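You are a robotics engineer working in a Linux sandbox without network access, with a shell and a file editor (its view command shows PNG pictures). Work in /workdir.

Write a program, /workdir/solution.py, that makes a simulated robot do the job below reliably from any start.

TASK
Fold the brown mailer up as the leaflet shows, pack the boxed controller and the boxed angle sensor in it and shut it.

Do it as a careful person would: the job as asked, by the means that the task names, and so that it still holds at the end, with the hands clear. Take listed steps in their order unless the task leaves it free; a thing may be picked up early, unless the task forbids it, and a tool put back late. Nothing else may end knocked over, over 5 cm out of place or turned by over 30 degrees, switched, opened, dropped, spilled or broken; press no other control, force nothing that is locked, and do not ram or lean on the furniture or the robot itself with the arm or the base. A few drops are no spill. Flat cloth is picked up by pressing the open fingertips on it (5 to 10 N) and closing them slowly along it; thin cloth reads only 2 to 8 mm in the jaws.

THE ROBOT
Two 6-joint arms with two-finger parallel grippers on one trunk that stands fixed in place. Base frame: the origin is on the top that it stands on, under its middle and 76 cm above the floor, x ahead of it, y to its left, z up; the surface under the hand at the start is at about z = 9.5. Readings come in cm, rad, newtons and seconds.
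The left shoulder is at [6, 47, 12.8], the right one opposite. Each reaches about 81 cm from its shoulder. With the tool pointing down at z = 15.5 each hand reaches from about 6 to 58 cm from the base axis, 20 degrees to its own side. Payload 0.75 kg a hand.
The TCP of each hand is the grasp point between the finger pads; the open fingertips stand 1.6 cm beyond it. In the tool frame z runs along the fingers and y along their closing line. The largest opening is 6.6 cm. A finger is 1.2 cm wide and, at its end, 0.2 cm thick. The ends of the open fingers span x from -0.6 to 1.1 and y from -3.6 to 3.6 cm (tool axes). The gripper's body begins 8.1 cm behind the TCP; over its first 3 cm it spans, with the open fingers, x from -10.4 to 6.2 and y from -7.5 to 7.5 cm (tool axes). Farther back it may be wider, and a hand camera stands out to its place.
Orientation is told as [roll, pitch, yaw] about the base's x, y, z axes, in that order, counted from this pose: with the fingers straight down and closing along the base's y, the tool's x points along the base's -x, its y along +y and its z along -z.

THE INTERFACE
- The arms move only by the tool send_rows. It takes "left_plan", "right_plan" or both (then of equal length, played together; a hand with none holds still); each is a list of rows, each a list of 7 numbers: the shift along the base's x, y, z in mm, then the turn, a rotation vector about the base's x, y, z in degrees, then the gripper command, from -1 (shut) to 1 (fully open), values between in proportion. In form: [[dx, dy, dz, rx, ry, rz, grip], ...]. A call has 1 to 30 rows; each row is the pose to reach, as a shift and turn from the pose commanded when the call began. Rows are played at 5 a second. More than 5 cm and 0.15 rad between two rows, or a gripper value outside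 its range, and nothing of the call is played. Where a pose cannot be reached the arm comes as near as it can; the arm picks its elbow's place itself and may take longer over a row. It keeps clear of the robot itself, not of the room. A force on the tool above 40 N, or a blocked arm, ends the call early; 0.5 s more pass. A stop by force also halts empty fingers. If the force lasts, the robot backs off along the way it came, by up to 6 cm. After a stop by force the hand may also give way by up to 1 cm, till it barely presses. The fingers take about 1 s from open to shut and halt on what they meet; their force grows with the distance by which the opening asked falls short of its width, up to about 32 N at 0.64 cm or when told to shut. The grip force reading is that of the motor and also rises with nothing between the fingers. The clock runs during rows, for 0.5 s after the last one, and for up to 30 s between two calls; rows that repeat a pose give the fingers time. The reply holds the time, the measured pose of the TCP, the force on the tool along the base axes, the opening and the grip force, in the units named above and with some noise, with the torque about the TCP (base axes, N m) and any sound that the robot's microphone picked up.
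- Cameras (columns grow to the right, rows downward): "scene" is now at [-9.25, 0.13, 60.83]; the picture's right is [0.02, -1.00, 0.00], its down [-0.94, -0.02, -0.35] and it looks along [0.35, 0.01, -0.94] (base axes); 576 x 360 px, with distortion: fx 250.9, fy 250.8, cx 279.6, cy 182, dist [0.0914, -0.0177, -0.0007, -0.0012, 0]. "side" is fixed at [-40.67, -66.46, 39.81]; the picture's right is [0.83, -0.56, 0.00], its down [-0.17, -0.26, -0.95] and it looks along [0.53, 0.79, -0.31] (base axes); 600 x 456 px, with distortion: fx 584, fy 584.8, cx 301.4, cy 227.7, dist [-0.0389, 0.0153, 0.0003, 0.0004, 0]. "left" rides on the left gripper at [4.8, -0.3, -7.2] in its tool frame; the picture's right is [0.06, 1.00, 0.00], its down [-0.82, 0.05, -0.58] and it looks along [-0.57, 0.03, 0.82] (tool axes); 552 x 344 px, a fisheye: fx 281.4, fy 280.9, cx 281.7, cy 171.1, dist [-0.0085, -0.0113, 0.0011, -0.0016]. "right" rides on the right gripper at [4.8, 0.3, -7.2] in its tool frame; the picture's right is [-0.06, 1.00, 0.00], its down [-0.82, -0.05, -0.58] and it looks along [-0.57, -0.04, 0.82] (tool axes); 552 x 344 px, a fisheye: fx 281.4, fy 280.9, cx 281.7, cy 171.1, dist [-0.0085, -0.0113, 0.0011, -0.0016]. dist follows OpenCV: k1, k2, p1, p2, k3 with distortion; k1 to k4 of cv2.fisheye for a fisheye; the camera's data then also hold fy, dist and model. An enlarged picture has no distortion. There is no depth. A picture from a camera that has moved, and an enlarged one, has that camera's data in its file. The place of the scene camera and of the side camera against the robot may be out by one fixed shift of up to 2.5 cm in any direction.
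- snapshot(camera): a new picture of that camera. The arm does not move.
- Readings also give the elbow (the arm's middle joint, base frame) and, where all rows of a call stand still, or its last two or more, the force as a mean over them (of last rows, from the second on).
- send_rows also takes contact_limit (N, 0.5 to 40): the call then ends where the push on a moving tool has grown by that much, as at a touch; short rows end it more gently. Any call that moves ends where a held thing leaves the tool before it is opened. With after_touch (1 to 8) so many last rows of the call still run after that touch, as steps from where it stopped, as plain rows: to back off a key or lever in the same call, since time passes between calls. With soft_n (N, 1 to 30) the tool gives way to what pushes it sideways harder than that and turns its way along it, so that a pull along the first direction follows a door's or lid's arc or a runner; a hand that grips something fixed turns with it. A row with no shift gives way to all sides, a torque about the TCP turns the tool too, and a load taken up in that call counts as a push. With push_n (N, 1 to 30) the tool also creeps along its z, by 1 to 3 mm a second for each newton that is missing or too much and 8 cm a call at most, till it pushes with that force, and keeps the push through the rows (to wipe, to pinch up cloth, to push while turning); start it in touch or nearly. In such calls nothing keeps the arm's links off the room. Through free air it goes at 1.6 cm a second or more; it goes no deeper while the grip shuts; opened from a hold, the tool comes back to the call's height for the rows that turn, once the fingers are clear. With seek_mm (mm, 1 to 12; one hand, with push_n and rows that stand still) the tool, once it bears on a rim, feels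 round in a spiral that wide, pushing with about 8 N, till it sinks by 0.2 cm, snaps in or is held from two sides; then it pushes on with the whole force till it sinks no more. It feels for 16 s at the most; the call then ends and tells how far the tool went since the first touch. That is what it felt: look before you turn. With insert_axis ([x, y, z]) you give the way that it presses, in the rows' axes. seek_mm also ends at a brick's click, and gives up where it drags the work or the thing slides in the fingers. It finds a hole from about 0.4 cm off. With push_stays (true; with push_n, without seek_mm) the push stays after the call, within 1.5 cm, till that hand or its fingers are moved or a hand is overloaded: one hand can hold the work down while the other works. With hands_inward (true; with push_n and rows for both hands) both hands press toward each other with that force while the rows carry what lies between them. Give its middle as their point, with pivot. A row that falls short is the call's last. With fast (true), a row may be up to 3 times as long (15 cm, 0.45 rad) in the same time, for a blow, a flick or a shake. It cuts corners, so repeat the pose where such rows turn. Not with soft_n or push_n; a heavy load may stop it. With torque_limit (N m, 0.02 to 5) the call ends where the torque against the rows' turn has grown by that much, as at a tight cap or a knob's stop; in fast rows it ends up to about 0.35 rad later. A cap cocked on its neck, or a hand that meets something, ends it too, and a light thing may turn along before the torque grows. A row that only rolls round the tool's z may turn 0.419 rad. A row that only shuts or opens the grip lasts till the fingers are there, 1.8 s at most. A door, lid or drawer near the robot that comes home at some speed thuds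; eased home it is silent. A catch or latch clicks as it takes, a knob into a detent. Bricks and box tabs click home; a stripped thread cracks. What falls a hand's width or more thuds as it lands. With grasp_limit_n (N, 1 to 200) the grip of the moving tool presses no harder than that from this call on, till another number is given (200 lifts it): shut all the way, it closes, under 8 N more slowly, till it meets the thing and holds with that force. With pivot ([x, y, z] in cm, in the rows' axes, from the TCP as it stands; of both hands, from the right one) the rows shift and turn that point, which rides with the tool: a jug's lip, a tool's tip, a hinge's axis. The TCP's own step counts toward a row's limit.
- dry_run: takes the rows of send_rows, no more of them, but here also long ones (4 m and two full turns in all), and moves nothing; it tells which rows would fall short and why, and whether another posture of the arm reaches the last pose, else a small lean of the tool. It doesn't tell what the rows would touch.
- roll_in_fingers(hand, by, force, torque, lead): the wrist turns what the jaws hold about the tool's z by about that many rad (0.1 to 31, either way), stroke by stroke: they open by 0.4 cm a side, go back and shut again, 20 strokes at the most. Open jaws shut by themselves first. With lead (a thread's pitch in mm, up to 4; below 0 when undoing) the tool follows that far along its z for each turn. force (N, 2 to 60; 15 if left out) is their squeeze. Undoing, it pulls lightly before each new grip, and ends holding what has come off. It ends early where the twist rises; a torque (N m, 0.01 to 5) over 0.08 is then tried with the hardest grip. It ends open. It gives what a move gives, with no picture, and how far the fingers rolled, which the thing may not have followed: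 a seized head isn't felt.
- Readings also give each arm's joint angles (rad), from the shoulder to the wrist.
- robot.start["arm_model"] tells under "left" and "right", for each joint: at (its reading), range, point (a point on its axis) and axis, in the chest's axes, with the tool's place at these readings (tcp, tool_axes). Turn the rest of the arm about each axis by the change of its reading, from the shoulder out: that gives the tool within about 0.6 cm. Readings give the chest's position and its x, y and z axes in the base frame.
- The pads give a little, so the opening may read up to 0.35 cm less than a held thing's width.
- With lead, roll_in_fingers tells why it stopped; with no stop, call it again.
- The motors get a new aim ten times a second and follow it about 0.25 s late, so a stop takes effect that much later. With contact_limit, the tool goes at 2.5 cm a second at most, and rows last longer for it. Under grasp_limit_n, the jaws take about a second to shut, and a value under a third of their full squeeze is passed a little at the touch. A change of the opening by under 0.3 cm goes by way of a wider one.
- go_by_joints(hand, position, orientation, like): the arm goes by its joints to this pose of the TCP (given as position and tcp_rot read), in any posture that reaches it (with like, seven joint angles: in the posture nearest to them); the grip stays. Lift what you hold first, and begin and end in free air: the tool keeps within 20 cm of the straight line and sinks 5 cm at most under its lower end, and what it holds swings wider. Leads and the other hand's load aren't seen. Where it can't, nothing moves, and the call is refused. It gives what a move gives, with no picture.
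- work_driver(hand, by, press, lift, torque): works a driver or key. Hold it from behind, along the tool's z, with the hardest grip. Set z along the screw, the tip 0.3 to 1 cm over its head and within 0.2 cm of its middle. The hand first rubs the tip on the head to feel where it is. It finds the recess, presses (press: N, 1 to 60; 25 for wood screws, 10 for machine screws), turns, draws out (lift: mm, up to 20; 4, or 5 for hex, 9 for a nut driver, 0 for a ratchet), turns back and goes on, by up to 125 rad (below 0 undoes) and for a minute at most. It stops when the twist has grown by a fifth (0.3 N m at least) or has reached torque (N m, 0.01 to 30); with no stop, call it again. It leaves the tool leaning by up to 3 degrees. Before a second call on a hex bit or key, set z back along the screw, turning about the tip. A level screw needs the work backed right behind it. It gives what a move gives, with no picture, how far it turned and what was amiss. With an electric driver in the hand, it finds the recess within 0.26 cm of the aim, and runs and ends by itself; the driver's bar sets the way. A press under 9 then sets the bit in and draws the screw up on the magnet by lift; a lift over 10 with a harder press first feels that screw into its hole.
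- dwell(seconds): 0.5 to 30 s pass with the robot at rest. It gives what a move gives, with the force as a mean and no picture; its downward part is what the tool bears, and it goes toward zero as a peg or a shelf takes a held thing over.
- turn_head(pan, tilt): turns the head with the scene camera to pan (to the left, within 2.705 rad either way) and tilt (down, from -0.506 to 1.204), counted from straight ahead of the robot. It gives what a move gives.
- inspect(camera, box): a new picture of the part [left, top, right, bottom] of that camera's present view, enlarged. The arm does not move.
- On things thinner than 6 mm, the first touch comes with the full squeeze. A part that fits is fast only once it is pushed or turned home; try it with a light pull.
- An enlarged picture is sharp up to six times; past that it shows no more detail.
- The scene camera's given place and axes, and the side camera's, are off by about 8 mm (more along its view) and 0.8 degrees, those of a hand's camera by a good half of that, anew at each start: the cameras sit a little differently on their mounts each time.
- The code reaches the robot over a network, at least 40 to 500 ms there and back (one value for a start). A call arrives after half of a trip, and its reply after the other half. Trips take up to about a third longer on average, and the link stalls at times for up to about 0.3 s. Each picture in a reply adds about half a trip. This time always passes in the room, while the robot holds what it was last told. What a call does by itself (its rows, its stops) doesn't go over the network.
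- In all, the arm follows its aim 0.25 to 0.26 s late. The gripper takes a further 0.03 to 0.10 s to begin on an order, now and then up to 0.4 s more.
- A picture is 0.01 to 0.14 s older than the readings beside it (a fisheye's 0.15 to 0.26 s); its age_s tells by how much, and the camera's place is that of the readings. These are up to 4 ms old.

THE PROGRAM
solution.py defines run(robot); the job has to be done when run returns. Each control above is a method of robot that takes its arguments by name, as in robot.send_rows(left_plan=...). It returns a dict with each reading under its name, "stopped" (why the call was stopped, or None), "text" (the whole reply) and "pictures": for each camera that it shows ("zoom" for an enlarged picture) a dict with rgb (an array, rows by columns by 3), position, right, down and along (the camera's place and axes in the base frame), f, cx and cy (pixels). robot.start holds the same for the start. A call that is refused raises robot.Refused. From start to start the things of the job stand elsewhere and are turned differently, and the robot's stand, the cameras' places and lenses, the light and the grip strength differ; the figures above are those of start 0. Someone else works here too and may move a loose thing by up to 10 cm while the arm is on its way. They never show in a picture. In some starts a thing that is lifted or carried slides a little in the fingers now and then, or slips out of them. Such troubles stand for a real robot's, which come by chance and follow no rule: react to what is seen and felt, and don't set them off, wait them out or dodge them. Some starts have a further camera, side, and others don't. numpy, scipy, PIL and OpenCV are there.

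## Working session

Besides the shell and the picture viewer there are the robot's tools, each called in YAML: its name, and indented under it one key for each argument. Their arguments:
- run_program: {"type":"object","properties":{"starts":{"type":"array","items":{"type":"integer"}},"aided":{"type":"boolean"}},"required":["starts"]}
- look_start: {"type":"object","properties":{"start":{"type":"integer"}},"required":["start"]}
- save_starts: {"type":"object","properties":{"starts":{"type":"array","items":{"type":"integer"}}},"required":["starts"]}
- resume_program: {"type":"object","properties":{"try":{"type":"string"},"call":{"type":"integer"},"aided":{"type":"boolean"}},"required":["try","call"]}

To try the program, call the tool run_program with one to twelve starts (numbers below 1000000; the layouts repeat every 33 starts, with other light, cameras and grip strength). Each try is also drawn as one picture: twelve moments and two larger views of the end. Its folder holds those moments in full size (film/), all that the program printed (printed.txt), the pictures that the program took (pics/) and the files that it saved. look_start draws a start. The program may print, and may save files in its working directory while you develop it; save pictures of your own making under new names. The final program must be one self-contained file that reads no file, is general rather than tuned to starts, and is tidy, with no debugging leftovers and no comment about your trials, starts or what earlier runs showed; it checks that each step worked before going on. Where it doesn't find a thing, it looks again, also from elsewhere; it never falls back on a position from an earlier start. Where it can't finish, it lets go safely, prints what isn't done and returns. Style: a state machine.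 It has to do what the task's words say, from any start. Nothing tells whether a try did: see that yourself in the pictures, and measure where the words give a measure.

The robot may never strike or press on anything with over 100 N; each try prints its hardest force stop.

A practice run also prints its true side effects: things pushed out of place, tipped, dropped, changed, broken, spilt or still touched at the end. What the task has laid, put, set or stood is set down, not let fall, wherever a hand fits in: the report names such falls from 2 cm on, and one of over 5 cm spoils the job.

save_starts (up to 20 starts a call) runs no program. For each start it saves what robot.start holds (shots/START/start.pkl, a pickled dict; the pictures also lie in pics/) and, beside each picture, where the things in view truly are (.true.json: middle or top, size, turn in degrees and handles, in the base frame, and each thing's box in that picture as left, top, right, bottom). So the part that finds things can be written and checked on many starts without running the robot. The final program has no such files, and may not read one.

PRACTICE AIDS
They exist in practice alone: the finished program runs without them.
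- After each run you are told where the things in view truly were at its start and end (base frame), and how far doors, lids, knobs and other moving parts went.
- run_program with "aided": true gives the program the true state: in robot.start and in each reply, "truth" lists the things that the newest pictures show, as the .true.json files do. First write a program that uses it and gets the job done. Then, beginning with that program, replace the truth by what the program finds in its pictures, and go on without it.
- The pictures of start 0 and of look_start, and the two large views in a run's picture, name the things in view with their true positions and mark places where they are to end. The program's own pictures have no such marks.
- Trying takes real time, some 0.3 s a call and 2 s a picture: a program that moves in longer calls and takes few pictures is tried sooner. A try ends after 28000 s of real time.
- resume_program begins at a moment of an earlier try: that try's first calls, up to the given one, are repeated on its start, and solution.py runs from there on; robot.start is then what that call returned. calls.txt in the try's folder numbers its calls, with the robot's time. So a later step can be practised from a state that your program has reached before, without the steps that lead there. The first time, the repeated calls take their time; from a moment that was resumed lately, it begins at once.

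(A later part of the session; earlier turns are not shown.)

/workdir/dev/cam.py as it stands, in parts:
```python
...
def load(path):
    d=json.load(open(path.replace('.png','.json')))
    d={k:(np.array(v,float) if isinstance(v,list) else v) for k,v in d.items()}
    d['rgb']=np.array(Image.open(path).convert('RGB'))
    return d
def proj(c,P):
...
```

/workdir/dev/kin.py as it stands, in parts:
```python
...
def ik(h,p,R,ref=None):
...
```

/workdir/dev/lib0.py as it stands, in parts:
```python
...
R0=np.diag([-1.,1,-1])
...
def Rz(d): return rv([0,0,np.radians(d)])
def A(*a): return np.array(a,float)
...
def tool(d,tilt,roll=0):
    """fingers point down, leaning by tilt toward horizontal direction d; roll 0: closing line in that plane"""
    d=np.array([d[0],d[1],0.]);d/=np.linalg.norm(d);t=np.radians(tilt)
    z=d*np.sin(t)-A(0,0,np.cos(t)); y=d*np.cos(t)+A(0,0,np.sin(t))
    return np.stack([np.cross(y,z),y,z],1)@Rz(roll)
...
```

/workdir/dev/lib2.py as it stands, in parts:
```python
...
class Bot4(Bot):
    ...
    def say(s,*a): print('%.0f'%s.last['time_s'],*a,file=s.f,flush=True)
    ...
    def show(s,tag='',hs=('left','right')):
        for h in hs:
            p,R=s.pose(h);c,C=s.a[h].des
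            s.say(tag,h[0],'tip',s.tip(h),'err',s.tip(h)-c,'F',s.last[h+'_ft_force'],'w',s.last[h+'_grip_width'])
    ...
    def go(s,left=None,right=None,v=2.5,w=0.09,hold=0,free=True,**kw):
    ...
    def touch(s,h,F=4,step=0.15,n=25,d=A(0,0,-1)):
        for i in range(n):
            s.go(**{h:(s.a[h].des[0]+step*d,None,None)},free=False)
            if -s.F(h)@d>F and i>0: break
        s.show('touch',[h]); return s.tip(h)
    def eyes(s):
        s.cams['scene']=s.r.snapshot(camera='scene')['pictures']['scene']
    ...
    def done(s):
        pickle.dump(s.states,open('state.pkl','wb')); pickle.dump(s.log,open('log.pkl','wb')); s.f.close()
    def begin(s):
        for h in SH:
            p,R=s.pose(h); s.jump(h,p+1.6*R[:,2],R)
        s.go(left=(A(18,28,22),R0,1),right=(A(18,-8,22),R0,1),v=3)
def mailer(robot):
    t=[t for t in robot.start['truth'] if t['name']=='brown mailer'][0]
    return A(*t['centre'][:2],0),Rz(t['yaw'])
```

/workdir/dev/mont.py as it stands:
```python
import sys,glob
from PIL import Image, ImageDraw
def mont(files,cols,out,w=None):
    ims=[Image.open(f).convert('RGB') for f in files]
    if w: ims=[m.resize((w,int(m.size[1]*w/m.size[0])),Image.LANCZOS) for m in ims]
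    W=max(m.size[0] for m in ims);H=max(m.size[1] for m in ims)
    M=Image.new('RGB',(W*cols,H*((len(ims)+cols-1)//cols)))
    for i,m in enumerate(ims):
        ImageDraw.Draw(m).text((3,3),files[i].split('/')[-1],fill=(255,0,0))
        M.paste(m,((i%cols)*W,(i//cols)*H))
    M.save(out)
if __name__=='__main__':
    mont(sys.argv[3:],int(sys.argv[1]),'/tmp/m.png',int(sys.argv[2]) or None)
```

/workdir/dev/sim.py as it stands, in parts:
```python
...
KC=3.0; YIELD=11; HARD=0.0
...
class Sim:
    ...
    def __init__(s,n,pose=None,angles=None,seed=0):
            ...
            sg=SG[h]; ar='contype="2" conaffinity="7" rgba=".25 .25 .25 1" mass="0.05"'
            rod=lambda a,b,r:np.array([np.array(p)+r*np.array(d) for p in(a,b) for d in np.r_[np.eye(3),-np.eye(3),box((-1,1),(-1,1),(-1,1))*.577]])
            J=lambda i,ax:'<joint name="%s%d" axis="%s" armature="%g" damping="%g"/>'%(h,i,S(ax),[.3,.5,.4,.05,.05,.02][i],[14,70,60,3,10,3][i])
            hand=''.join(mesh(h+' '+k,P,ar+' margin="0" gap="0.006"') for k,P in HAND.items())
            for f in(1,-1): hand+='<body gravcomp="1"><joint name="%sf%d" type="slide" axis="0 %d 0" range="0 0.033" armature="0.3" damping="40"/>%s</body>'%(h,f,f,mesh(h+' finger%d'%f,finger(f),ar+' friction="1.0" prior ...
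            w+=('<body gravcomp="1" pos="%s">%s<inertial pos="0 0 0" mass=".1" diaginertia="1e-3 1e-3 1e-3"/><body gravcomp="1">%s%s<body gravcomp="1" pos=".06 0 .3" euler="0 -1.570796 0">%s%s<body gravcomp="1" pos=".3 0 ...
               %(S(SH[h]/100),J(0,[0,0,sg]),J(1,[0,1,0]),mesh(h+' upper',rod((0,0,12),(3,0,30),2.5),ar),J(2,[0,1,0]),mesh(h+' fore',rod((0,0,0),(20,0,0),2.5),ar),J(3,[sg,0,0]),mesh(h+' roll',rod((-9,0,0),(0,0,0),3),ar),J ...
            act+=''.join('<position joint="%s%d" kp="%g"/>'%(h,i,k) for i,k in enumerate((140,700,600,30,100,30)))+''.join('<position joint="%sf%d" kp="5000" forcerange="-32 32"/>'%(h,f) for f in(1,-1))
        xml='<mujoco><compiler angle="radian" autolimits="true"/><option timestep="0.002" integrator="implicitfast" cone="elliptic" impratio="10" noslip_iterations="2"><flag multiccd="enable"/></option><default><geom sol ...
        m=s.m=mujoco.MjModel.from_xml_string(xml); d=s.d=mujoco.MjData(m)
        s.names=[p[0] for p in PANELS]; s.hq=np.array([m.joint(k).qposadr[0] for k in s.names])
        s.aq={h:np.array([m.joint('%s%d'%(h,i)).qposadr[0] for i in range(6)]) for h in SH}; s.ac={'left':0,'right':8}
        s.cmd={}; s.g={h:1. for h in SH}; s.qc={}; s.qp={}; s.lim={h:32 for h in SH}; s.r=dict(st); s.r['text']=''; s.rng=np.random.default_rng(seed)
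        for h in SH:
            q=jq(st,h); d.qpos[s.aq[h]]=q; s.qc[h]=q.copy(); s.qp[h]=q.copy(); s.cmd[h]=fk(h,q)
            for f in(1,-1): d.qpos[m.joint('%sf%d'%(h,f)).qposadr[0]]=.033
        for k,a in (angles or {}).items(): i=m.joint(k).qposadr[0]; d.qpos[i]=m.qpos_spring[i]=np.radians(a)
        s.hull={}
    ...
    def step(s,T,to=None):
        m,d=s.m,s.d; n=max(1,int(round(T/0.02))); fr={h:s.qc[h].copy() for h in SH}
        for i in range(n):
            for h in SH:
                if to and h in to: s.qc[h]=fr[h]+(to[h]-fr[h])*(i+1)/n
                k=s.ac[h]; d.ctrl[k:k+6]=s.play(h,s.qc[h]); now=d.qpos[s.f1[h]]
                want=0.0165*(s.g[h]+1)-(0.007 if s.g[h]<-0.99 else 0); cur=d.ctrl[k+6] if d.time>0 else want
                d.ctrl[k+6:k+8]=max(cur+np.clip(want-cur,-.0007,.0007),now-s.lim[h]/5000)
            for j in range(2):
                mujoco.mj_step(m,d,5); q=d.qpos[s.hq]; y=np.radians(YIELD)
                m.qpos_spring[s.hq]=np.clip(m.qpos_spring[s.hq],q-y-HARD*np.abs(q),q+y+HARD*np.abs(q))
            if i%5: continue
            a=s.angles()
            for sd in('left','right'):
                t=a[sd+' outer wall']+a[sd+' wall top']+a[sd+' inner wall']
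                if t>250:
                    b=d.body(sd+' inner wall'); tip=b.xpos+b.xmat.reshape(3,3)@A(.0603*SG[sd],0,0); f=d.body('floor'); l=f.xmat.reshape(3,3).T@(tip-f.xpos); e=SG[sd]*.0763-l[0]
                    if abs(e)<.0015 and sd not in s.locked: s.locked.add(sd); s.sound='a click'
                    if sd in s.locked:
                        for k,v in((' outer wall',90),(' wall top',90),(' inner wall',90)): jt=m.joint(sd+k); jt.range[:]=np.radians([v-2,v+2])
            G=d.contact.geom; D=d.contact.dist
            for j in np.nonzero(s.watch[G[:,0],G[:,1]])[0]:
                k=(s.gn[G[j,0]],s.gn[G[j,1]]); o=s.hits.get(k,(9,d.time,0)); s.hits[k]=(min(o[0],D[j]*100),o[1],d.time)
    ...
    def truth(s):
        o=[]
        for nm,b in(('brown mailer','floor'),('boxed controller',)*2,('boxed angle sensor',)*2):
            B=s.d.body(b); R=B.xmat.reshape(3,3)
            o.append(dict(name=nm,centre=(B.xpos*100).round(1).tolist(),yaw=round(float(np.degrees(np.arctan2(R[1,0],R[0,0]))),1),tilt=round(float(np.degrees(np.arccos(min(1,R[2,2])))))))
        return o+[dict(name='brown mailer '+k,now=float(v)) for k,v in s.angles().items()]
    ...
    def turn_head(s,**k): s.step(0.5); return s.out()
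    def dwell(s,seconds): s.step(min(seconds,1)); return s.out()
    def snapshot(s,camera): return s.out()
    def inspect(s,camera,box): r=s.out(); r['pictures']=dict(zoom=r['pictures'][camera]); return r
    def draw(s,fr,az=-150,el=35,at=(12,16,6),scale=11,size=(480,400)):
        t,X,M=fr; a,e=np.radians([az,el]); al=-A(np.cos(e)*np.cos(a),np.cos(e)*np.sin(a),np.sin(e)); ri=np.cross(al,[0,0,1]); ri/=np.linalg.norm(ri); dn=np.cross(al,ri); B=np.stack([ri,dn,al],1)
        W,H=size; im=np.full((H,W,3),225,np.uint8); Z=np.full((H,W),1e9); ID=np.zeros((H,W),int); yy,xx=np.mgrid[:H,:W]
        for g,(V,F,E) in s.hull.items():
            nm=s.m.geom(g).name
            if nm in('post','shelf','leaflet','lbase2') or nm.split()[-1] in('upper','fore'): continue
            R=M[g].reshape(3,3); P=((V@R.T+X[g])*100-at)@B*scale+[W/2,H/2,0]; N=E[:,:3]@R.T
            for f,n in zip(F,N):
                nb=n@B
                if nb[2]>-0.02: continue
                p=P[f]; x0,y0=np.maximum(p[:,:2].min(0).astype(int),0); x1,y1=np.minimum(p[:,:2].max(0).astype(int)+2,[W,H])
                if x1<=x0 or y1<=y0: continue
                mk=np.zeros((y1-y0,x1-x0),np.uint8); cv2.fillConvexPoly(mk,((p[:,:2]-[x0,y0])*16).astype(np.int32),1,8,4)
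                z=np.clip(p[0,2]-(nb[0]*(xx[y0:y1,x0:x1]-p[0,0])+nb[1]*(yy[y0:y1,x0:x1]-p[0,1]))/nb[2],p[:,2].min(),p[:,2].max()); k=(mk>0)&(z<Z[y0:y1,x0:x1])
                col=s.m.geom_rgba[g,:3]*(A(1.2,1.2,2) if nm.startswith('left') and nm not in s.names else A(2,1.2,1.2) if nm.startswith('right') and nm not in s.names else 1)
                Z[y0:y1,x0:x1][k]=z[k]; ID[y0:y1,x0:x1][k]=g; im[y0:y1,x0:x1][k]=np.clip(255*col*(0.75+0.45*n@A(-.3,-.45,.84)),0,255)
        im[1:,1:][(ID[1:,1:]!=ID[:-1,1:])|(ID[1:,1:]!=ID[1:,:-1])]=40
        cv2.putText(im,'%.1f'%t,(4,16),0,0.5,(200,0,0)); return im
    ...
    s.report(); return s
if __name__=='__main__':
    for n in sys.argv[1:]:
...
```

run_program:
  starts: [6,25]
  aided: true

```text
start 6: the program ran to its end; ended at 39 s after 35 calls; force stops 0; side effects: mailer is still touched; picture: runs/024_start6/film.png
truly, at the start (base frame, cm): brown mailer middle [10.2, 20.3, 0.1], turned -81.0 degrees; boxed controller middle [19.2, -19.4, 1.4], turned -35.0 degrees; brown mailer inside top [10.6, 20.3, 0.3], turned -81.0 degrees; boxed angle sensor middle [14.2, -26.6, 1.4], turned -35.0 degrees; red crocodile clip middle [40.9, -7.8, 20.3], turned -85.0 degrees; red battery lead middle [34.3, -5.0, 12.0]; lead battery middle [44.3, -8.1, 14.9], turned -85.0 degrees; mailer leaflet middle [48.7, 32.6, 13.3], turned -86.0 degrees; red motor switch middle [28.8, -21.0, 11.8], turned to 12.0 degrees (shut -12.0, open 12.0); black battery lead middle [40.1, -22.7, 13.5]; black switch box middle [28.8, -21.0, 10.5], turned -90.0 degrees; grey usb plug middle [47.6, -19.5, 11.7], turned 75.0 degrees; grey usb cable middle [49.0, -1.1, 4.1]; loose-ended white wire middle [40.4, -27.4, 12.0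]; blue controller board middle [46.9, -24.5, 14.4], turned 57.0 degrees; thin red wire middle [42.2, -27.9, 11.8]
truly, at the end (base frame, cm): brown mailer middle [10.1, 19.7, 0.1], turned -83.0 degrees; boxed controller middle [19.2, -19.4, 1.4], turned -35.0 degrees; brown mailer inside top [10.5, 19.8, 0.3], turned -83.0 degrees; boxed angle sensor middle [14.2, -26.6, 1.4], turned -35.0 degrees; brown mailer front wall middle [2.2, 18.7, 0.1], turned to 0.1 degrees (shut 90.0, open 0.0); brown mailer right inner wall middle [12.4, 1.8, 0.2], turned to -0.0 degrees (shut 90.0, open 0.0); brown mailer right wall top middle [12.0, 5.1, 0.1], turned to -0.0 degrees (shut 90.0, open 0.0); brown mailer back wall middle [18.0, 20.8, 0.1], turned to -0.0 degrees (shut 90.0, open 0.0); brown mailer right outer wall middle [11.5, 8.5, 0.1], turned to 0.1 degrees (shut 90.0, open 0.0); brown mailer right back ear middle [19.1, 10.8, 0.1], turned to 0.0 degrees (shut 90.0, open 0.0); brown mailer left outer wall middle [8.6, 31.0, 0.1], turned to 0.0 degrees (shut 90.0, open 0.0); brown mailer left front ear middle [1.0, 28.7, 0.1], turned to 0.0 degrees (shut 90.0, open 0.0); brown mailer right front ear middle [3.6, 8.7, 0.1], turned to 0.0 degrees (shut 90.0, open 0.0); brown mailer left back ear middle [16.5, 30.7, 0.1], turned to 0.0 degrees (shut 90.0, open 0.0); brown mailer left wall top middle [8.1, 34.4, 0.1], turned to -0.0 degrees (shut 90.0, open 0.0); brown mailer right lid wing middle [27.0, 12.4, 0.1], turned to 0.0 degrees (shut 90.0, open 0.0)
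truly, parts that move: red motor switch turns from -12 (shut) to 12 (open) degrees: 12 at the start, 12 to 12 on the way, 12 at the end; brown mailer left back ear turns from 90 (shut) to 0 (open) degrees: 0 at the start, 0 to 0 on the way, 0 at the end; brown mailer back wall turns from 90 (shut) to 0 (open) degrees: -0 at the start, -0 to -0 on the way, -0 at the end; brown mailer left lid wing turns from 90 (shut) to 0 (open) degrees: 0 at the start, 0 to 0 on the way, 0 at the end; brown mailer lid turns from 90 (shut) to 0 (open) degrees: -0 at the start, -0 to -0 on the way, -0 at the end; brown mailer left outer wall turns from 90 (shut) to 0 (open) degrees: -0 at the start, -0 to -0 on the way, 0 at the end; brown mailer right inner wall turns from 90 (shut) to 0 (open) degrees: -0 at the start, -0 to -0 on the way, -0 at the end; brown mailer left wall top turns from 90 (shut) to 0 (open) degrees: -0 at the start, -0 to -0 on the way, -0 at the end

start 25: the program ran to its end; ended at 32 s after 30 calls; force stops 0; side effects: mailer is still touched; picture: runs/024_start25/film.png
truly, at the start (base frame, cm): brown mailer middle [9.7, 19.6, 0.1], turned -77.0 degrees; boxed controller middle [13.7, -15.7, 1.4], turned -95.0 degrees; brown mailer inside top [10.1, 19.7, 0.3], turned -77.0 degrees; boxed angle sensor middle [5.0, -14.9, 1.4], turned -95.0 degrees; white motor wire middle [43.4, -46.7, 12.9]; yellow motor wire middle [43.8, -47.4, 12.4]; black sensor wire middle [46.6, -51.9, 15.7]; white sensor cable middle [36.1, -49.7, 11.2]; motor rig middle [45.3, -36.4, 20.3], turned -90.0 degrees; black crocodile clip middle [36.7, -39.5, 12.6], turned -90.0 degrees; wire-frame motor driver middle [42.6, -41.3, 11.4], turned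 -90.0 degrees; black crocodile clip middle [39.6, -37.1, 13.3], turned -90.0 degrees; black test lead middle [31.9, -44.3, 11.1]; yellow pointer middle [38.7, -34.0, 14.1], turned to 97.0 degrees (shut 0.0, open 140.0); long rod middle [46.8, -52.4, 32.3], turned to 97.0 degrees (shut 0.0, open 97.0); tyre dial middle [39.0, -33.7, 11.9], turned -90.0 degrees
truly, at the end (base frame, cm): brown mailer middle [9.6, 19.2, 0.1], turned -78.0 degrees; boxed controller middle [13.7, -15.7, 1.4], turned -95.0 degrees; brown mailer inside top [10.0, 19.2, 0.3], turned -78.0 degrees; boxed angle sensor middle [5.0, -14.9, 1.4], turned -95.0 degrees; brown mailer right inner wall middle [13.2, 1.4, 0.2], turned to 0.0 degrees (shut 90.0, open 0.0); brown mailer right wall top middle [12.6, 4.7, 0.2], turned to -0.1 degrees (shut 90.0, open 0.0); brown mailer back wall middle [17.5, 20.8, 0.1], turned to -0.0 degrees (shut 90.0, open 0.0); brown mailer front wall middle [1.8, 17.6, 0.1], turned to 0.1 degrees (shut 90.0, open 0.0); brown mailer right outer wall middle [11.9, 8.0, 0.1], turned to 0.4 degrees (shut 90.0, open 0.0); brown mailer right back ear middle [19.3, 10.9, 0.1], turned to 0.0 degrees (shut 90.0, open 0.0); brown mailer left outer wall middle [7.4, 30.3, 0.1], turned to 0.0 degrees (shut 90.0, open 0.0); brown mailer left back ear middle [15.3, 30.6, 0.1], turned to 0.0 degrees (shut 90.0, open 0.0); brown mailer left front ear middle [-0.1, 27.4, 0.1], turned to 0.0 degrees (shut 90.0, open 0.0); brown mailer right front ear middle [4.0, 7.8, 0.1], turned to 0.0 degrees (shut 90.0, open 0.0); brown mailer left wall top middle [6.7, 33.6, 0.1], turned to -0.0 degrees (shut 90.0, open 0.0); brown mailer right lid wing middle [27.1, 13.0, 0.1], turned to 0.0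 degrees (shut 90.0, open 0.0)
truly, parts that move: yellow pointer turns from 0 (shut) to 140 (open) degrees: 97 at the start, 97 to 97 on the way, 97 at the end; long rod turns from 0 (shut) to 97 (open) degrees: 97 at the start, 97 to 97 on the way, 97 at the end; red motor switch turns from -12 (shut) to 12 (open) degrees: 12 at the start, 12 to 12 on the way, 12 at the end; brown mailer left back ear turns from 90 (shut) to 0 (open) degrees: 0 at the start, 0 to 0 on the way, 0 at the end; brown mailer left lid wing turns from 90 (shut) to 0 (open) degrees: 0 at the start, 0 to 0 on the way, 0 at the end; brown mailer back wall turns from 90 (shut) to 0 (open) degrees: -0 at the start, -0 to -0 on the way, -0 at the end; brown mailer lid turns from 90 (shut) to 0 (open) degrees: -0 at the start, -0 to -0 on the way, -0 at the end; brown mailer right inner wall turns from 90 (shut) to 0 (open) degrees: -0 at the start, -0 to -0 on the way, 0 at the end
```

```bash
cd /workdir; cut -c1-220 runs/024_start6/log.txt; cut -c1-220 runs/024_start25/log.txt; ls runs/024_start6/pics; python3 dev/mont.py 3 600 runs/024_start6/pics/*right* runs/024_start6/pics/*zoom*
```

```text
18 touch l tip [10.06 20.01  0.65] err [-0.14 -0.29  0.35] F [1.6, 5.8, 18.1] w 6.53
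26 touch r tip [15.34  1.93  0.5 ] err [-0.18  0.03  0.11] F [-0.2, 0.8, 9.7] w 6.53
28 pushed [19.01  4.25 -0.18] [-4.62  4.07  0.2 ]
28 pushed TRUTH {'M': ([10.1, 19.8, 0.1], -82.0, 0)}
30 up5 [19.15  3.07  0.42] [-2.18  1.56 -2.  ]
30 up5 TRUTH {'M': ([10.1, 19.7, 0.1], -83.0, 0)}
33 up14 [18.66  2.14  2.38] [-0.95  1.06 -2.5 ]
33 up14 TRUTH {'M': ([10.1, 19.7, 0.1], -83.0, 0)}
35 up26 [17.82  0.66  4.49] [ 0.06 -0.92 -1.8 ]
35 up26 TRUTH {'M': ([10.1, 19.7, 0.1], -83.0, 0)}
39 rel [17.96  6.51  4.48] [ 5.99 -2.47 -0.4 ]
39 rel TRUTH {'M': ([10.1, 19.7, 0.1], -83.0, 0)}
17 touch l tip [ 9.59 19.37  0.71] err [-0.11 -0.23  0.26] F [-2.1, 3.4, 12.7] w 6.62
22 touch r tip [16.28  1.57  0.98] err [-0.   -0.05 -0.01] F [0.7, -1.5, 5.9] w 6.59
24 pushed [19.08  4.22  0.25] [-4.2   5.79  0.5 ]
24 pushed TRUTH {'M': ([9.7, 19.3, 0.1], -78.0, 0)}
26 up5 [18.93  3.39  1.02] [-0.11 -0.49 -2.1 ]
26 up5 TRUTH {'M': ([9.6, 19.2, 0.1], -78.0, 0)}
27 up14 [18.63  2.89  2.69] [ 1.66 -0.38 -3.3 ]
27 up14 TRUTH {'M': ([9.6, 19.2, 0.1], -78.0, 0)}
30 up26 [17.82  2.31  4.83] [ 1.47 -0.75 -2.4 ]
30 up26 TRUTH {'M': ([9.6, 19.2, 0.1], -78.0, 0)}
32 rel [17.85  6.48  4.94] [ 6.45 -4.06 -0.6 ]
32 rel TRUTH {'M': ([9.6, 19.2, 0.1], -78.0, 0)}
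000_left.json
000_left.png
000_right.json
000_right.png
000_scene.json
000_scene.png
000_side.json
000_side.png
002_scene.json
002_scene.png
030_zoom.json
030_zoom.png
031_right.json
031_right.png
033_zoom.json
033_zoom.png
036_zoom.json
036_zoom.png
038_zoom.json
038_zoom.png
041_zoom.json
041_zoom.pngTraceback (most recent call last):
  File "/workdir/dev/mont.py", line 13, in <module>
    mont(sys.argv[3:],int(sys.argv[1]),'/tmp/m.png',int(sys.argv[2]) or None)
    ~~~~^^^^^^^^^^^^^^^^^^^^^^^^^^^^^^^^^^^^^^^^^^^^^^^^^^^^^^^^^^^^^^^^^^^^^
  File "/workdir/dev/mont.py", line 4, in mont
    ims=[Image.open(f).convert('RGB') for f in files]
         ~~~~~~~~~~^^^
    raise UnidentifiedImageError(msg)
PIL.UnidentifiedImageError: cannot identify image file 'runs/024_start6/pics/000_right.json'
```

View /tmp/m.png

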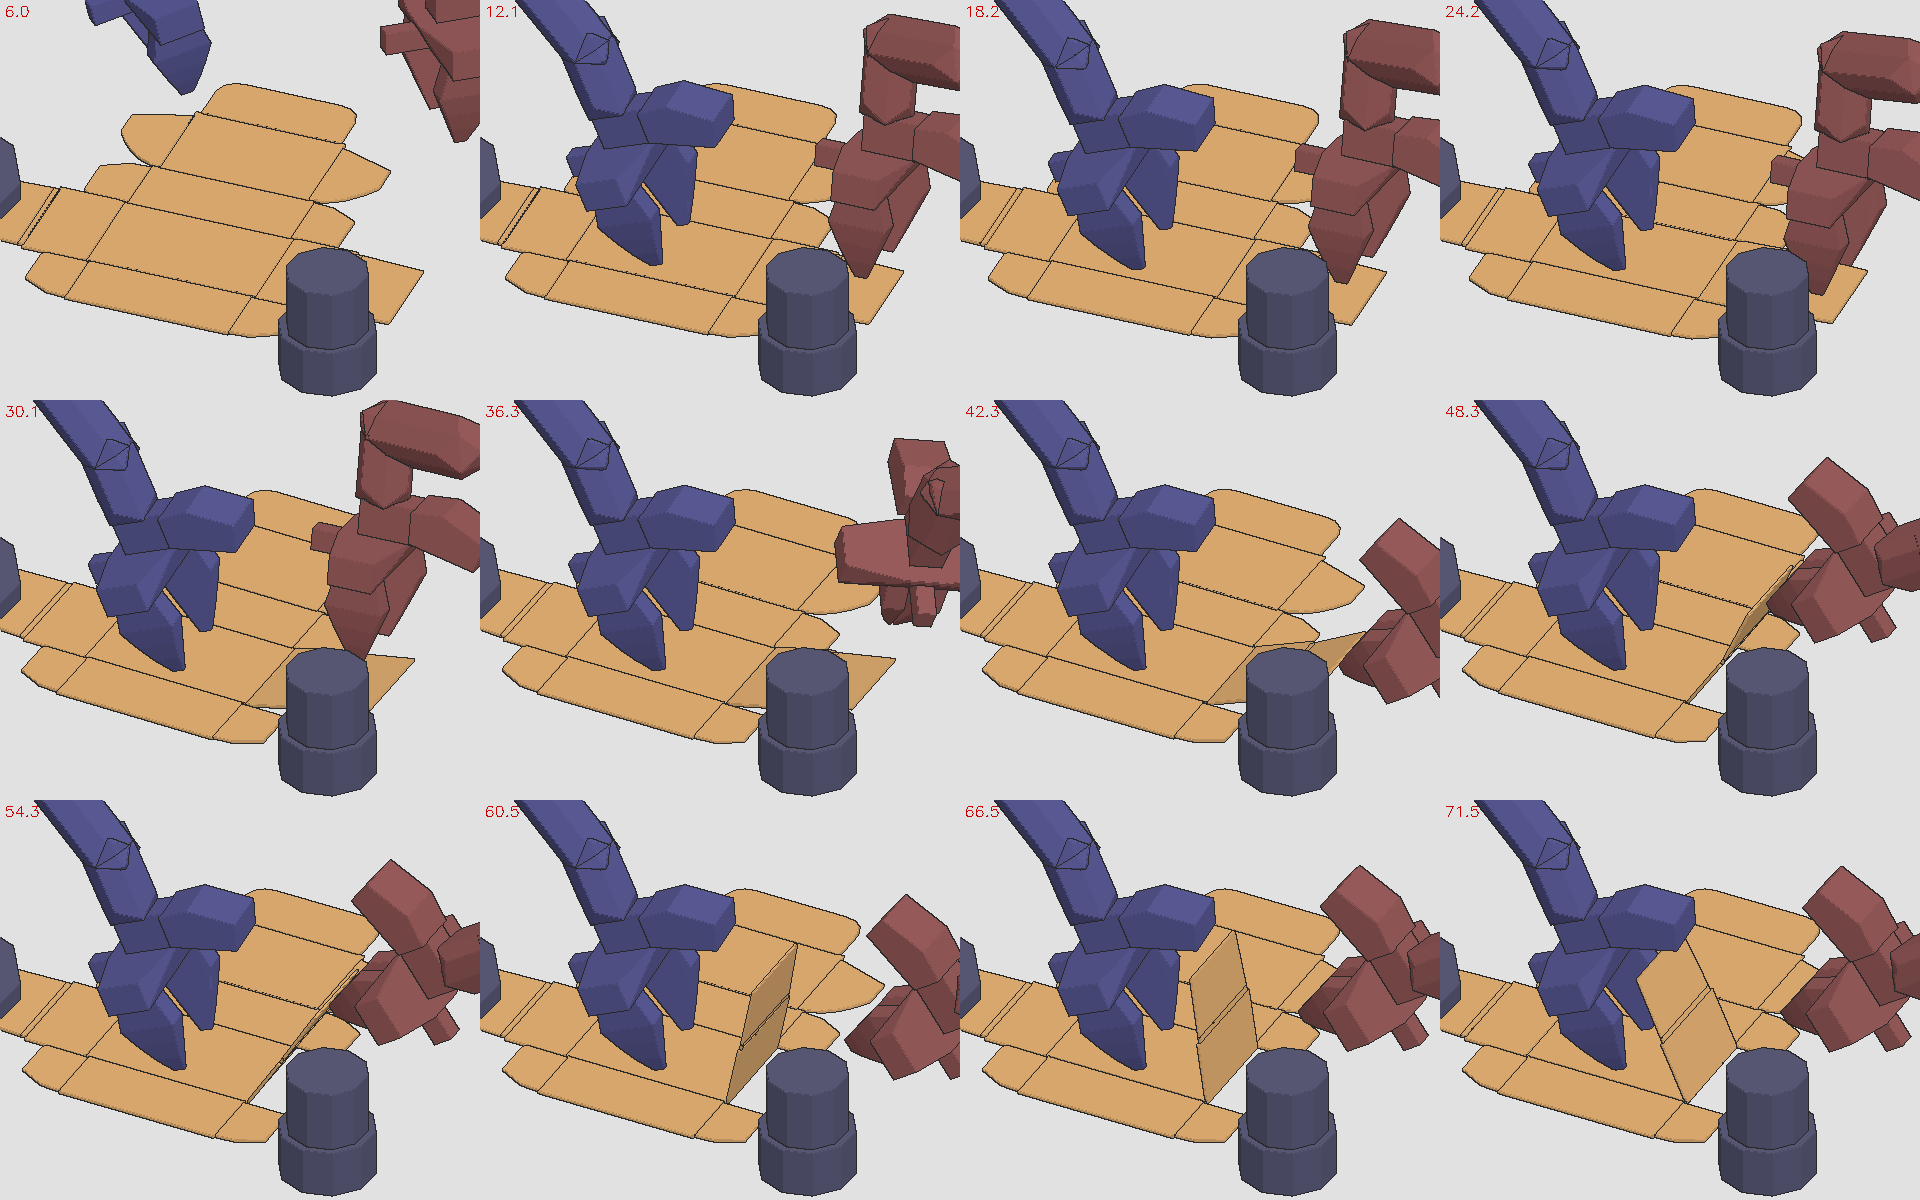

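```bash
cd /workdir; cat dev/cam.py; cat > dev/top.py <<'E'
import sys,pickle,numpy as np,cv2
sys.path.insert(0,'/workdir/dev')
from cam import proj
def top(c,x=(-25,45),y=(-35,55),k=4,z=0):
    X,Y=np.meshgrid(np.arange(x[1],x[0],-1/k),np.arange(y[1],y[0],-1/k),indexing='ij')
    uv=proj(c,np.stack([X,Y,0*X+z],-1).reshape(-1,3)).reshape(*X.shape,2).astype(np.float32)
    im=cv2.remap(np.ascontiguousarray(c['rgb']),uv[...,0],uv[...,1],cv2.INTER_LINEAR)
    for a in range(x[0]//10*10+10,x[1],10):
        for b in range(y[0]//10*10+10,y[1],10): cv2.circle(im,(int((y[1]-b)*k),int((x[1]-a)*k)),1 if a or b else 3,(255,0,0),-1)
    return im
if __name__=='__main__':
    ims=[]
    for n in sys.argv[1:]:
        c=pickle.load(open('/workdir/shots/%s/start.pkl'%n,'rb'))['pictures']['scene']; im=top(c,k=3); cv2.putText(im,n,(4,16),0,0.6,(255,0,0),2); ims.append(im)
    while len(ims)%6: ims.append(im*0)
    cv2.imwrite('/tmp/m.png',np.vstack([np.hstack(ims[i:i+6]) for i in range(0,len(ims),6)])[...,::-1])
E
python3 dev/top.py $(seq 0 32)
```

```text
import numpy as np, json, cv2
from PIL import Image
def load(path):
    d=json.load(open(path.replace('.png','.json')))
    d={k:(np.array(v,float) if isinstance(v,list) else v) for k,v in d.items()}
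    d['rgb']=np.array(Image.open(path).convert('RGB'))
    return d
def proj(c,P):
    P=np.asarray(P,float)-c['position']
    x=P@c['right'];y=P@c['down'];z=P@c['along']
    m=c.get('model')
    if m=='fisheye':
        r=np.hypot(x,y)+1e-12; th=np.arctan2(r,z);k=c['dist']
        t=th*(1+k[0]*th**2+k[1]*th**4+k[2]*th**6+k[3]*th**8)
        u=x/r*t;v=y/r*t
    else:
        z=np.where(z>1e-3,z,1e-3);u=x/z;v=y/z
        if m=='radial':
            k=c['dist'];r2=np.minimum(u*u+v*v,3);s=1+k[0]*r2+k[1]*r2**2+k[4]*r2**3
            u,v=u*s+2*k[2]*u*v+k[3]*(r2+2*u*u),v*s+k[2]*(r2+2*v*v)+2*k[3]*u*v
    return np.stack([c['f']*u+c['cx'],c.get('fy',c['f'])*v+c['cy']],-1)
```

View /tmp/m.png

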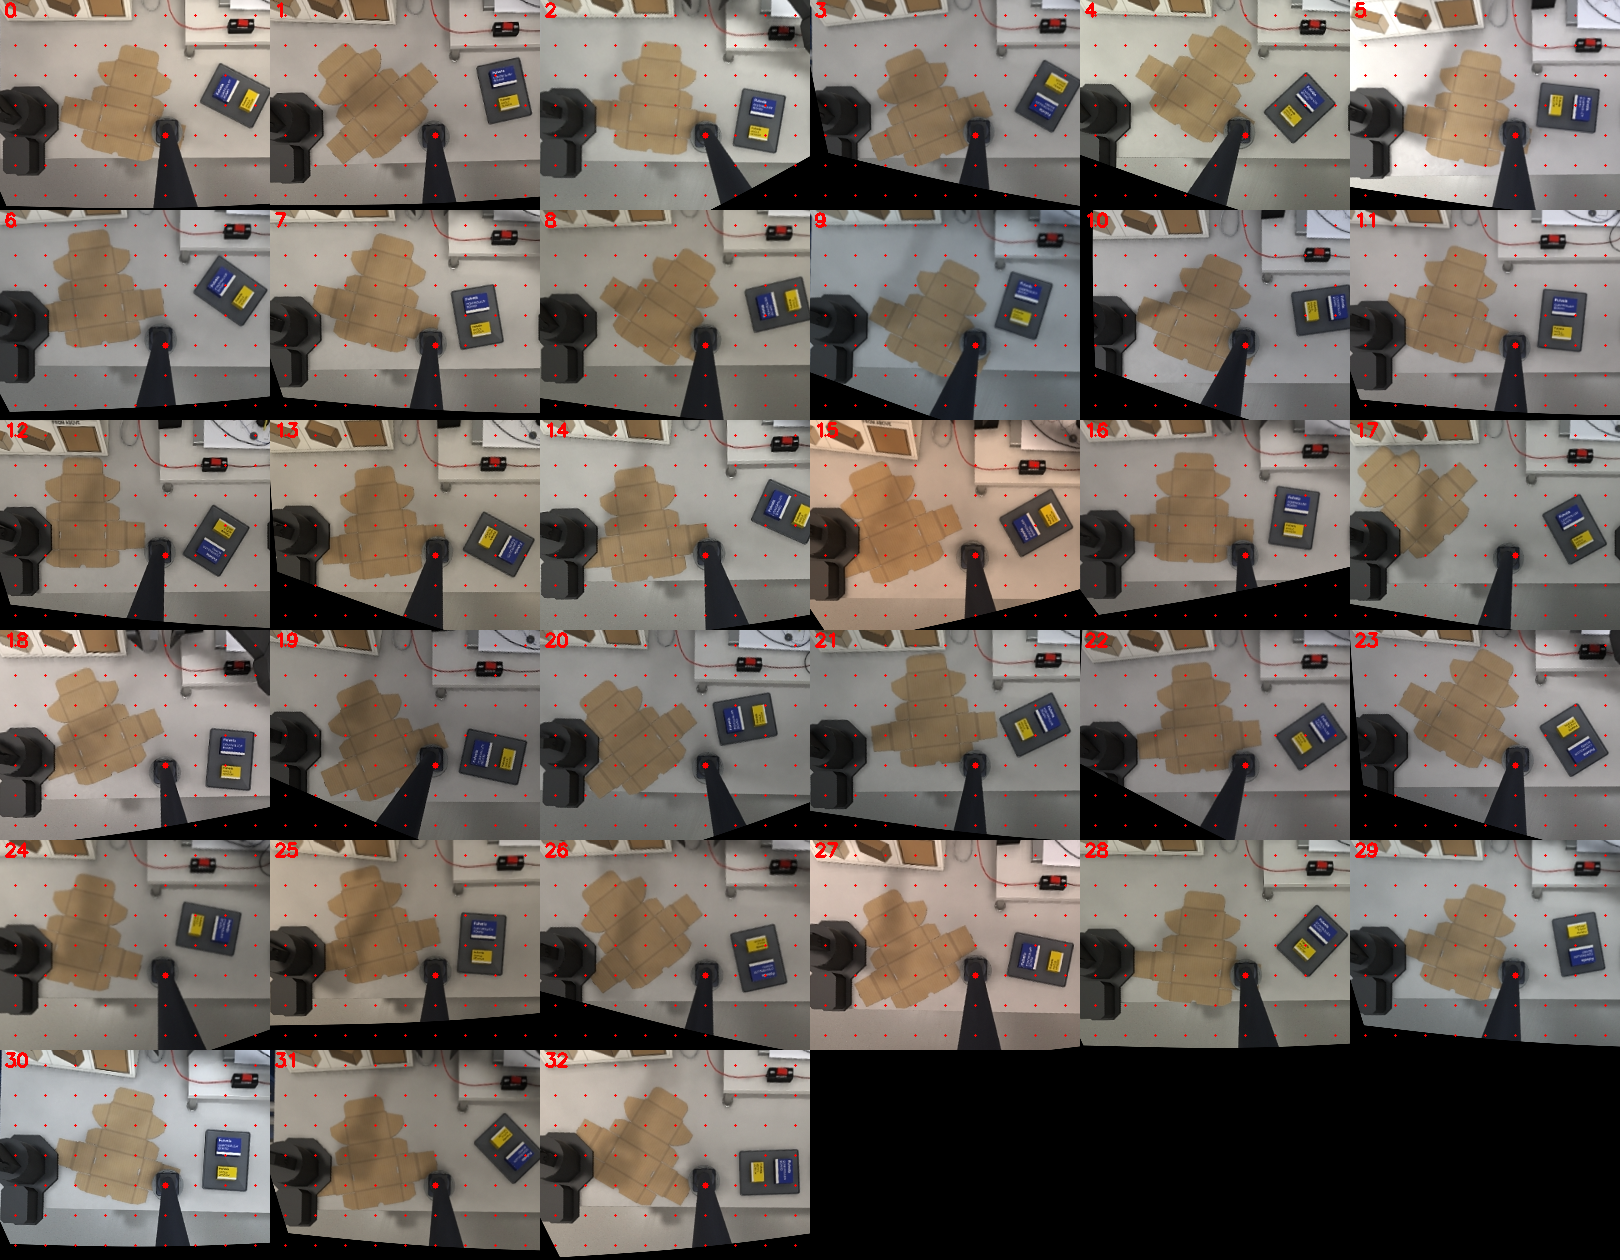

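```bash
cd /workdir; cat > /tmp/edge.py <<'E'
import sys,pickle,numpy as np,cv2
sys.path.insert(0,'/workdir/dev')
from top import top,proj
for n in range(33):
    c=pickle.load(open('/workdir/shots/%s/start.pkl'%n,'rb'))['pictures']['scene']
    X,Y=np.meshgrid(np.arange(-19,-3,.2),np.arange(-32,34,1.),indexing='ij')
    uv=proj(c,np.stack([X,Y,0*X],-1).reshape(-1,3)).reshape(*X.shape,2).astype(np.float32)
    im=cv2.remap(np.ascontiguousarray(c['rgb']).astype(np.float32),uv[...,0],uv[...,1],cv2.INTER_LINEAR).mean(2)
    g=np.clip(im[4:]-im[:-4],-8,8).mean(1); print(n,'%.1f (%.1f)'%(X[2+g.argmax(),0],g.max()),end=' | ')
E
python3 /tmp/edge.py
cat > dev/e.py <<'E'
def run(robot):
    b=Bot4(robot)
    try: exp(b,robot)
    finally: b.done()
def exp(b,robot):
    o,F=mailer(robot)
    M=lambda u,v,z:o+F@A(u,v,z)
    L=lambda p:F.T@(p-o)
    b.last=robot.turn_head(pan=0.3,tilt=1.204); b.eyes(); b.begin()
    if o[0]>9:
        R=F@Rz(-14)@R0
        if R[0,0]>0: R=R@Rz(180)
        b.go(left=(M(-11.5,16.5,4),R,1)); b.go(left=(M(-11.5,16.5,1.3),R,1),v=1)
        b.touch('left',8 if o[0]<9.8 else 14,0.12); robot.snapshot(camera='left')
        p=b.a['left'].des[0]
        b.go(left=[(p,R,g) for g in np.linspace(1,-0.2,10)],free=False); b.show('shut',['left']); b.say(b.last['left_finger_force'])
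        robot.snapshot(camera='left'); b.truth(M(-5,12,0))
        for dz in (1,3,7):
            b.go(left=(p+A(0,0,dz),R,-0.2),v=0.5); b.show('up',['left']); b.say(b.last['left_finger_force']); b.truth(M(-5,12,0))
        robot.snapshot(camera='left'); return
    edge={3.3:-11.2,2.4:-10.5}[o[0]]
    G=A(edge+11.1-4.5,19,0); FG=Rz(-90)
    R=FG.T@F@R0; R=F@FG.T@R0
    b.go(left=(M(0,2,4),R,1)); b.go(left=(M(0,2,1.4),R,1),v=1); b.touch('left',7,0.12); z=b.a['left'].des[0][2]
    b.go(left=(G+FG@A(0,2,z),R0,1),v=0.8,free=False); b.show('dragged',['left'])
    b.go(left=(G+FG@A(0,2,12),R0,1)); t=b.truth(G)
    o=A(*t['M'][0][:2],0); F=Rz(t['M'][1])
    def P(r,a,n=0): a=np.radians(a); return M(-2.5,-4.85-r*np.cos(a)+n*np.sin(a),0.1+r*np.sin(a)+n*np.cos(a))
    T=lambda a:tool(F[:,1],90-a,180)
    b.go(left=(M(-2.5,-16,12),tool(F[:,1],20,90),1),w=0.13)
    b.go(left=(M(-2.5,-16,8),T(25),1),w=0.13)
    b.go(left=(M(-2.5,-15,1.5),T(25),1)); b.go(left=(M(-2.5,-9,1.2),T(25),1),v=1); robot.snapshot(camera='left')
    b.go(left=[(P(3.7,25*x)*x+M(-2.5,-9,1.2)*(1-x),T(25),1-2*x) for x in np.linspace(0,1,8)],hold=2); b.show('grip',['left']); b.truth(o,tag='grip'); a0=25
    for a in (45,70,90,110,125):
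        b.go(left=[(P(3.7,x),T(x),-1) for x in np.linspace(a0,a,5)],free=False); b.show('at',['left']); b.truth(M(0,-5,3),tag='at%d'%a)
        if a==90: robot.dwell(seconds=10)
        b.go(left=(None,None,1),hold=3); t=b.truth(M(0,-5,3),tag='rel%d'%a)
        if a in(70,125): robot.dwell(seconds=10); b.truth(M(0,-5,3),tag='later')
        a0=t.get('front wall',a-15); o=A(*t['M'][0][:2],0); F=Rz(t['M'][1])
        if a<125: b.go(left=(P(3.7,a0),T(a0),1)); b.go(left=(None,None,-1),hold=2)
E
cat dev/lib0.py dev/kin.py dev/lib2.py dev/e.py > solution.py
python3 - <<'E'
s=open('/workdir/dev/sim.py').read()
s=s.replace('<geom name="table" type="plane" size="1 1 1" contype="3" conaffinity="3" friction="0.45"/>','<geom name="table" type="box" size=".5 .8 .02" pos="EDGE 0 -.02" contype="3" conaffinity="3" friction="0.45"/>')
s=s.replace("from_xml_string(xml)","from_xml_string(xml.replace('EDGE',str(.5+EDGES.get(n,-11)/100)))").replace("KC=3.0;","EDGES={13:-11.2,28:-10.5}; KC=3.0;")
s=s.replace('timestep="0.002"','timestep="0.0025"').replace('mj_step(m,d,5)','mj_step(m,d,4)').replace('noslip_iterations="2"','noslip_iterations="0" tolerance="1e-6"')
s=s.replace("size=(480,400)","size=(360,300)").replace("scale=11","scale=7.5").replace("at=(12,16,6)","at=(6,17,6)")
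open('/workdir/dev/sim.py','w').write(s)
E
python3 dev/sim.py 16 13;  cut -c1-170 /tmp/sim/log.txt
```

```text
0 -7.8 (6.7) | 1 -8.6 (3.6) | 2 -8.8 (7.3) | 3 -7.8 (5.3) | 4 -7.4 (6.9) | 5 -12.8 (6.1) | 6 -7.0 (7.2) | 7 -7.6 (7.3) | 8 -6.8 (7.3) | 9 -8.6 (3.5) | 10 -12.2 (6.5) | 11 -9.2 (7.2) | 12 -12.2 (6.9) | 13 -12.4 (6.8) | 14 -8.2 (4.8) | 15 -14.2 (6.0) | 16 -8.2 (5.4) | 17 -9.0 (6.2) | 18 -10.6 (6.2) | 19 -12.2 (5.1) | 20 -9.2 (5.0) | 21 -8.6 (7.3) | 22 -8.6 (7.1) | 23 -6.8 (7.1) | 24 -7.2 (6.6) | 25 -7.2 (6.4) | 26 -8.6 (7.0) | 27 -12.2 (4.4) | 28 -8.6 (3.5) | 29 -7.8 (7.0) | 30 -8.6 (4.9) | 31 -8.4 (5.2) | 32 -7.2 (6.5) | start 16 t 24 peak 10 {'name': 'brown mailer', 'centre': [8.5, 16.2, 0.1], 'yaw': -91.4, 'tilt': 0} {} set()
8 s
start 13 t 26 peak 10 {'name': 'brown mailer', 'centre': [-3.3, 18.7, 0.1], 'yaw': -83.9, 'tilt': 0} {} set()
8 s
16 touch l tip [ 5.29 18.93  0.2 ] err [ 0.   -0.01  0.12] F [0.1, 1.7, 8.3] w 6.61
19 dragged l tip [-2.11 18.83  0.21] err [ 0.49 -0.17  0.13] F [3.9, -0.1, 8.7] w 6.6
20  TRUTH {'M': ([-3.3, 18.7, 0.1], -83.9, 0)}Traceback (most recent call last):
  File "/workdir/solution.py", line 259, in exp
    b.go(left=(M(-2.5,-16,8),T(25),1),w=0.13)
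    ~~~~^^^^^^^^^^^^^^^^^^^^^^^^^^^^^^^^^^^^^
  File "/workdir/solution.py", line 184, in go
    a.cmd=a.command(p,R);a.g=g
          ~~~~~~~~~^^^^^
  File "/workdir/solution.py", line 134, in command
    if q is None or (q<LO).any() or (q>HI).any(): raise ValueError('out of reach %s %s %s'%(s.h,tip,q))
                                                  ^^^^^^^^^^^^^^^^^^^^^^^^^^^^^^^^^^^^^^^^^^^^^^^^^^^^^
ValueError: out of reach left [-19.48  19.49   8.86] [ 2.51  0.76  1.14 -0.4   2.15 -1.77]
```

```bash
cd /workdir; python3 - <<'E'
s=open('dev/e.py').read()
a=s.index("    b.go(left=(M(-2.5,-16,12)"); e=s.index("        b.go(left=[(P(3.7,x)")
s=s[:a]+'''    b.go(left=(M(-2.5,-10.5,9),T(45),1),w=0.13)
    b.go(left=(M(-2.5,-10.5,0.3),T(45),1)); b.go(left=(M(-2.5,-8,0.3),T(45),1),v=1); robot.snapshot(camera='left')
    b.go(left=[(P(3.7,45)*x+M(-2.5,-8,0.3)*(1-x),T(45),1-2*x) for x in np.linspace(0,1,10)],hold=2); b.show('grip',['left']); b.truth(o,tag='grip'); a0=45
    for a in (45,70,90,110,125):
'''+s[e:]
s=s.replace("{3.3:-11.2,2.4:-10.5}","{3.3:-12.4,4.6:-8.4}").replace("T=lambda a:tool(F[:,1],90-a,180)","T=lambda a:tool(F[:,1],90-a,-90)@Rz(90)")
s=s.replace("a0=t.get('front wall',a-15);","a0=max(45,t.get('front wall',a-15));")
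open('dev/e.py','w').write(s)
s=open('dev/sim.py').read()
s=s.replace("EDGES={13:-11.2,28:-10.5}","EDGES=dict(enumerate([-7.8,-8.6,-8.8,-7.8,-7.4,-12.8,-7,-7.6,-6.8,-8.6,-12.2,-9.2,-12.2,-12.4,-8.2,-14.2,-8.2,-9,-10.6,-12.2,-9.2,-8.6,-8.6,-6.8,-7.2,-7.2,-8.6,-12.2,-8.6,-7.8,-8.6,-8.4,-7.2]))")
open('dev/sim.py','w').write(s)
E
cat dev/lib0.py dev/kin.py dev/lib2.py > /tmp/l.py; cat >> /tmp/l.py <<'E'
for roll in (0,90,-90,180):
  for t in (45,20,0,-35):
    R=tool((1,0),t,roll); print(roll,t,ik('left',A(-16,20,1)-1.6*R[:,2],R))
print(ik('left',A(0,20,1),R0))
E
python3 /tmp/l.py
```

```text
0 45 [ 2.51  0.6   1.61 -0.43  1.61  1.08]
0 20 [ 2.4   0.34  1.86 -0.25  1.21  0.95]
0 0 [ 2.25  0.18  2.06 -0.    0.9   0.68]
0 -35 [ 1.91  0.12  2.33  0.97  0.72 -0.42]
90 45 [ 2.51  0.6   1.61 -0.43  1.61 -0.49]
90 20 [ 2.4   0.34  1.86 -0.25  1.21 -0.62]
90 0 [ 2.25  0.18  2.06 -0.    0.9  -0.89]
90 -35 [ 1.91  0.12  2.33  0.97  0.72 -1.99]
-90 45 [ 2.51  0.6   1.61 -0.43  1.61  2.65]
-90 20 [ 2.4   0.34  1.86 -0.25  1.21  2.52]
-90 0 [ 2.25  0.18  2.06 -0.    0.9   2.25]
-90 -35 [1.91 0.12 2.33 0.97 0.72 1.15]
180 45 [ 2.51  0.6   1.61 -0.43  1.61 -2.06]
180 20 [ 2.4   0.34  1.86 -0.25  1.21 -2.19]
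180 0 [ 2.25  0.18  2.06 -0.    0.9  -2.46]
180 -35 [1.91 0.12 2.33 0.97 0.72 2.72]
[ 1.79  0.03  2.35 -0.    0.77  1.79]
```

```bash
cd /workdir; sed -i 's/T=lambda a:tool(F\[:,1\],90-a,-90)@Rz(90)/T=lambda a:tool(F[:,1],90-a,0)/' dev/e.py; cat dev/lib0.py dev/kin.py dev/lib2.py dev/e.py > solution.py; python3 dev/sim.py 31 13;  cut -c1-170 /tmp/sim/log.txt
```

```text
start 31 t 56 peak 10 {'name': 'brown mailer', 'centre': [4.2, 19.4, 0.1], 'yaw': -87.1, 'tilt': 0} {'front wall': 110.4} set()
16 s
start 13 t 58 peak 9 {'name': 'brown mailer', 'centre': [0.1, 19.0, 0.1], 'yaw': -84.3, 'tilt': 0} {'front wall': 111.5} set()
17 s
16 touch l tip [ 5.29 18.93  0.2 ] err [ 0.   -0.01  0.12] F [0.1, 1.7, 8.3] w 6.61
19 dragged l tip [-3.31 18.82  0.21] err [ 0.49 -0.18  0.13] F [3.9, -0.1, 8.6] w 6.6
21  TRUTH {'M': ([-4.4, 18.7, 0.1], -83.6, 0)}
29 grip l tip [-11.92  20.2    3.04] err [ 0.18 -0.15  0.33] F [0.5, 1.2, 9.0] w 0.16
29 grip TRUTH {'M': ([-3.2, 18.6, 0.1], -83.7, 0), 'front wall': 39.7}
31 at l tip [-11.84  20.17   3.  ] err [ 0.26 -0.18  0.29] F [1.8, 1.2, 8.3] w 0.14
31 at45 TRUTH {'M': ([-3.2, 18.6, 0.1], -83.7, 0), 'front wall': 39.4}
32 rel45 TRUTH {'M': ([-3.0, 18.7, 0.1], -83.9, 0), 'front wall': 29.1}
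36 at l tip [-9.36 20.53  3.56] err [-0.01 -0.01 -0.02] F [-1.3, 0.1, 0.4] w 0.12
36 at70 TRUTH {'M': ([-2.8, 18.7, 0.1], -83.9, 0), 'front wall': 65.7, 'back wall': 0.5}
37 rel70 TRUTH {'M': ([-2.2, 18.8, 0.1], -84.0, 0), 'front wall': 54.9}
37 later TRUTH {'M': ([-2.2, 18.8, 0.1], -84.0, 0), 'front wall': 54.9}
43 at l tip [-7.3  20.77  3.79] err [-0.02 -0.01 -0.01] F [-0.5, -0.1, 0.5] w 0.12
43 at90 TRUTH {'M': ([-2.0, 18.8, 0.2], -83.9, 1), 'front wall': 84.9, 'back wall': 1.0}
45 rel90 TRUTH {'M': ([-1.2, 18.9, 0.1], -84.1, 0), 'front wall': 75.0}
50 at l tip [-5.05 20.99  3.59] err [-0.02 -0.03  0.01] F [-0.7, -0.1, 0.7] w 0.11
50 at110 TRUTH {'M': ([-1.0, 18.9, 0.1], -83.9, 0), 'front wall': 106.3, 'back wall': 0.5}
51 rel110 TRUTH {'M': ([-0.2, 18.9, 0.1], -84.3, 0), 'front wall': 95.5}
55 at l tip [-3.27 21.04  3.22] err [-0.11 -0.07  0.09] F [-0.5, 0.4, 2.8] w 0.11
55 at125 TRUTH {'M': ([-0.1, 18.9, 0.1], -84.1, 0), 'front wall': 120.8}
57 rel125 TRUTH {'M': ([0.1, 19.0, 0.1], -84.3, 0), 'front wall': 111.5}
57 later TRUTH {'M': ([0.1, 19.0, 0.1], -84.3, 0), 'front wall': 111.5}
```

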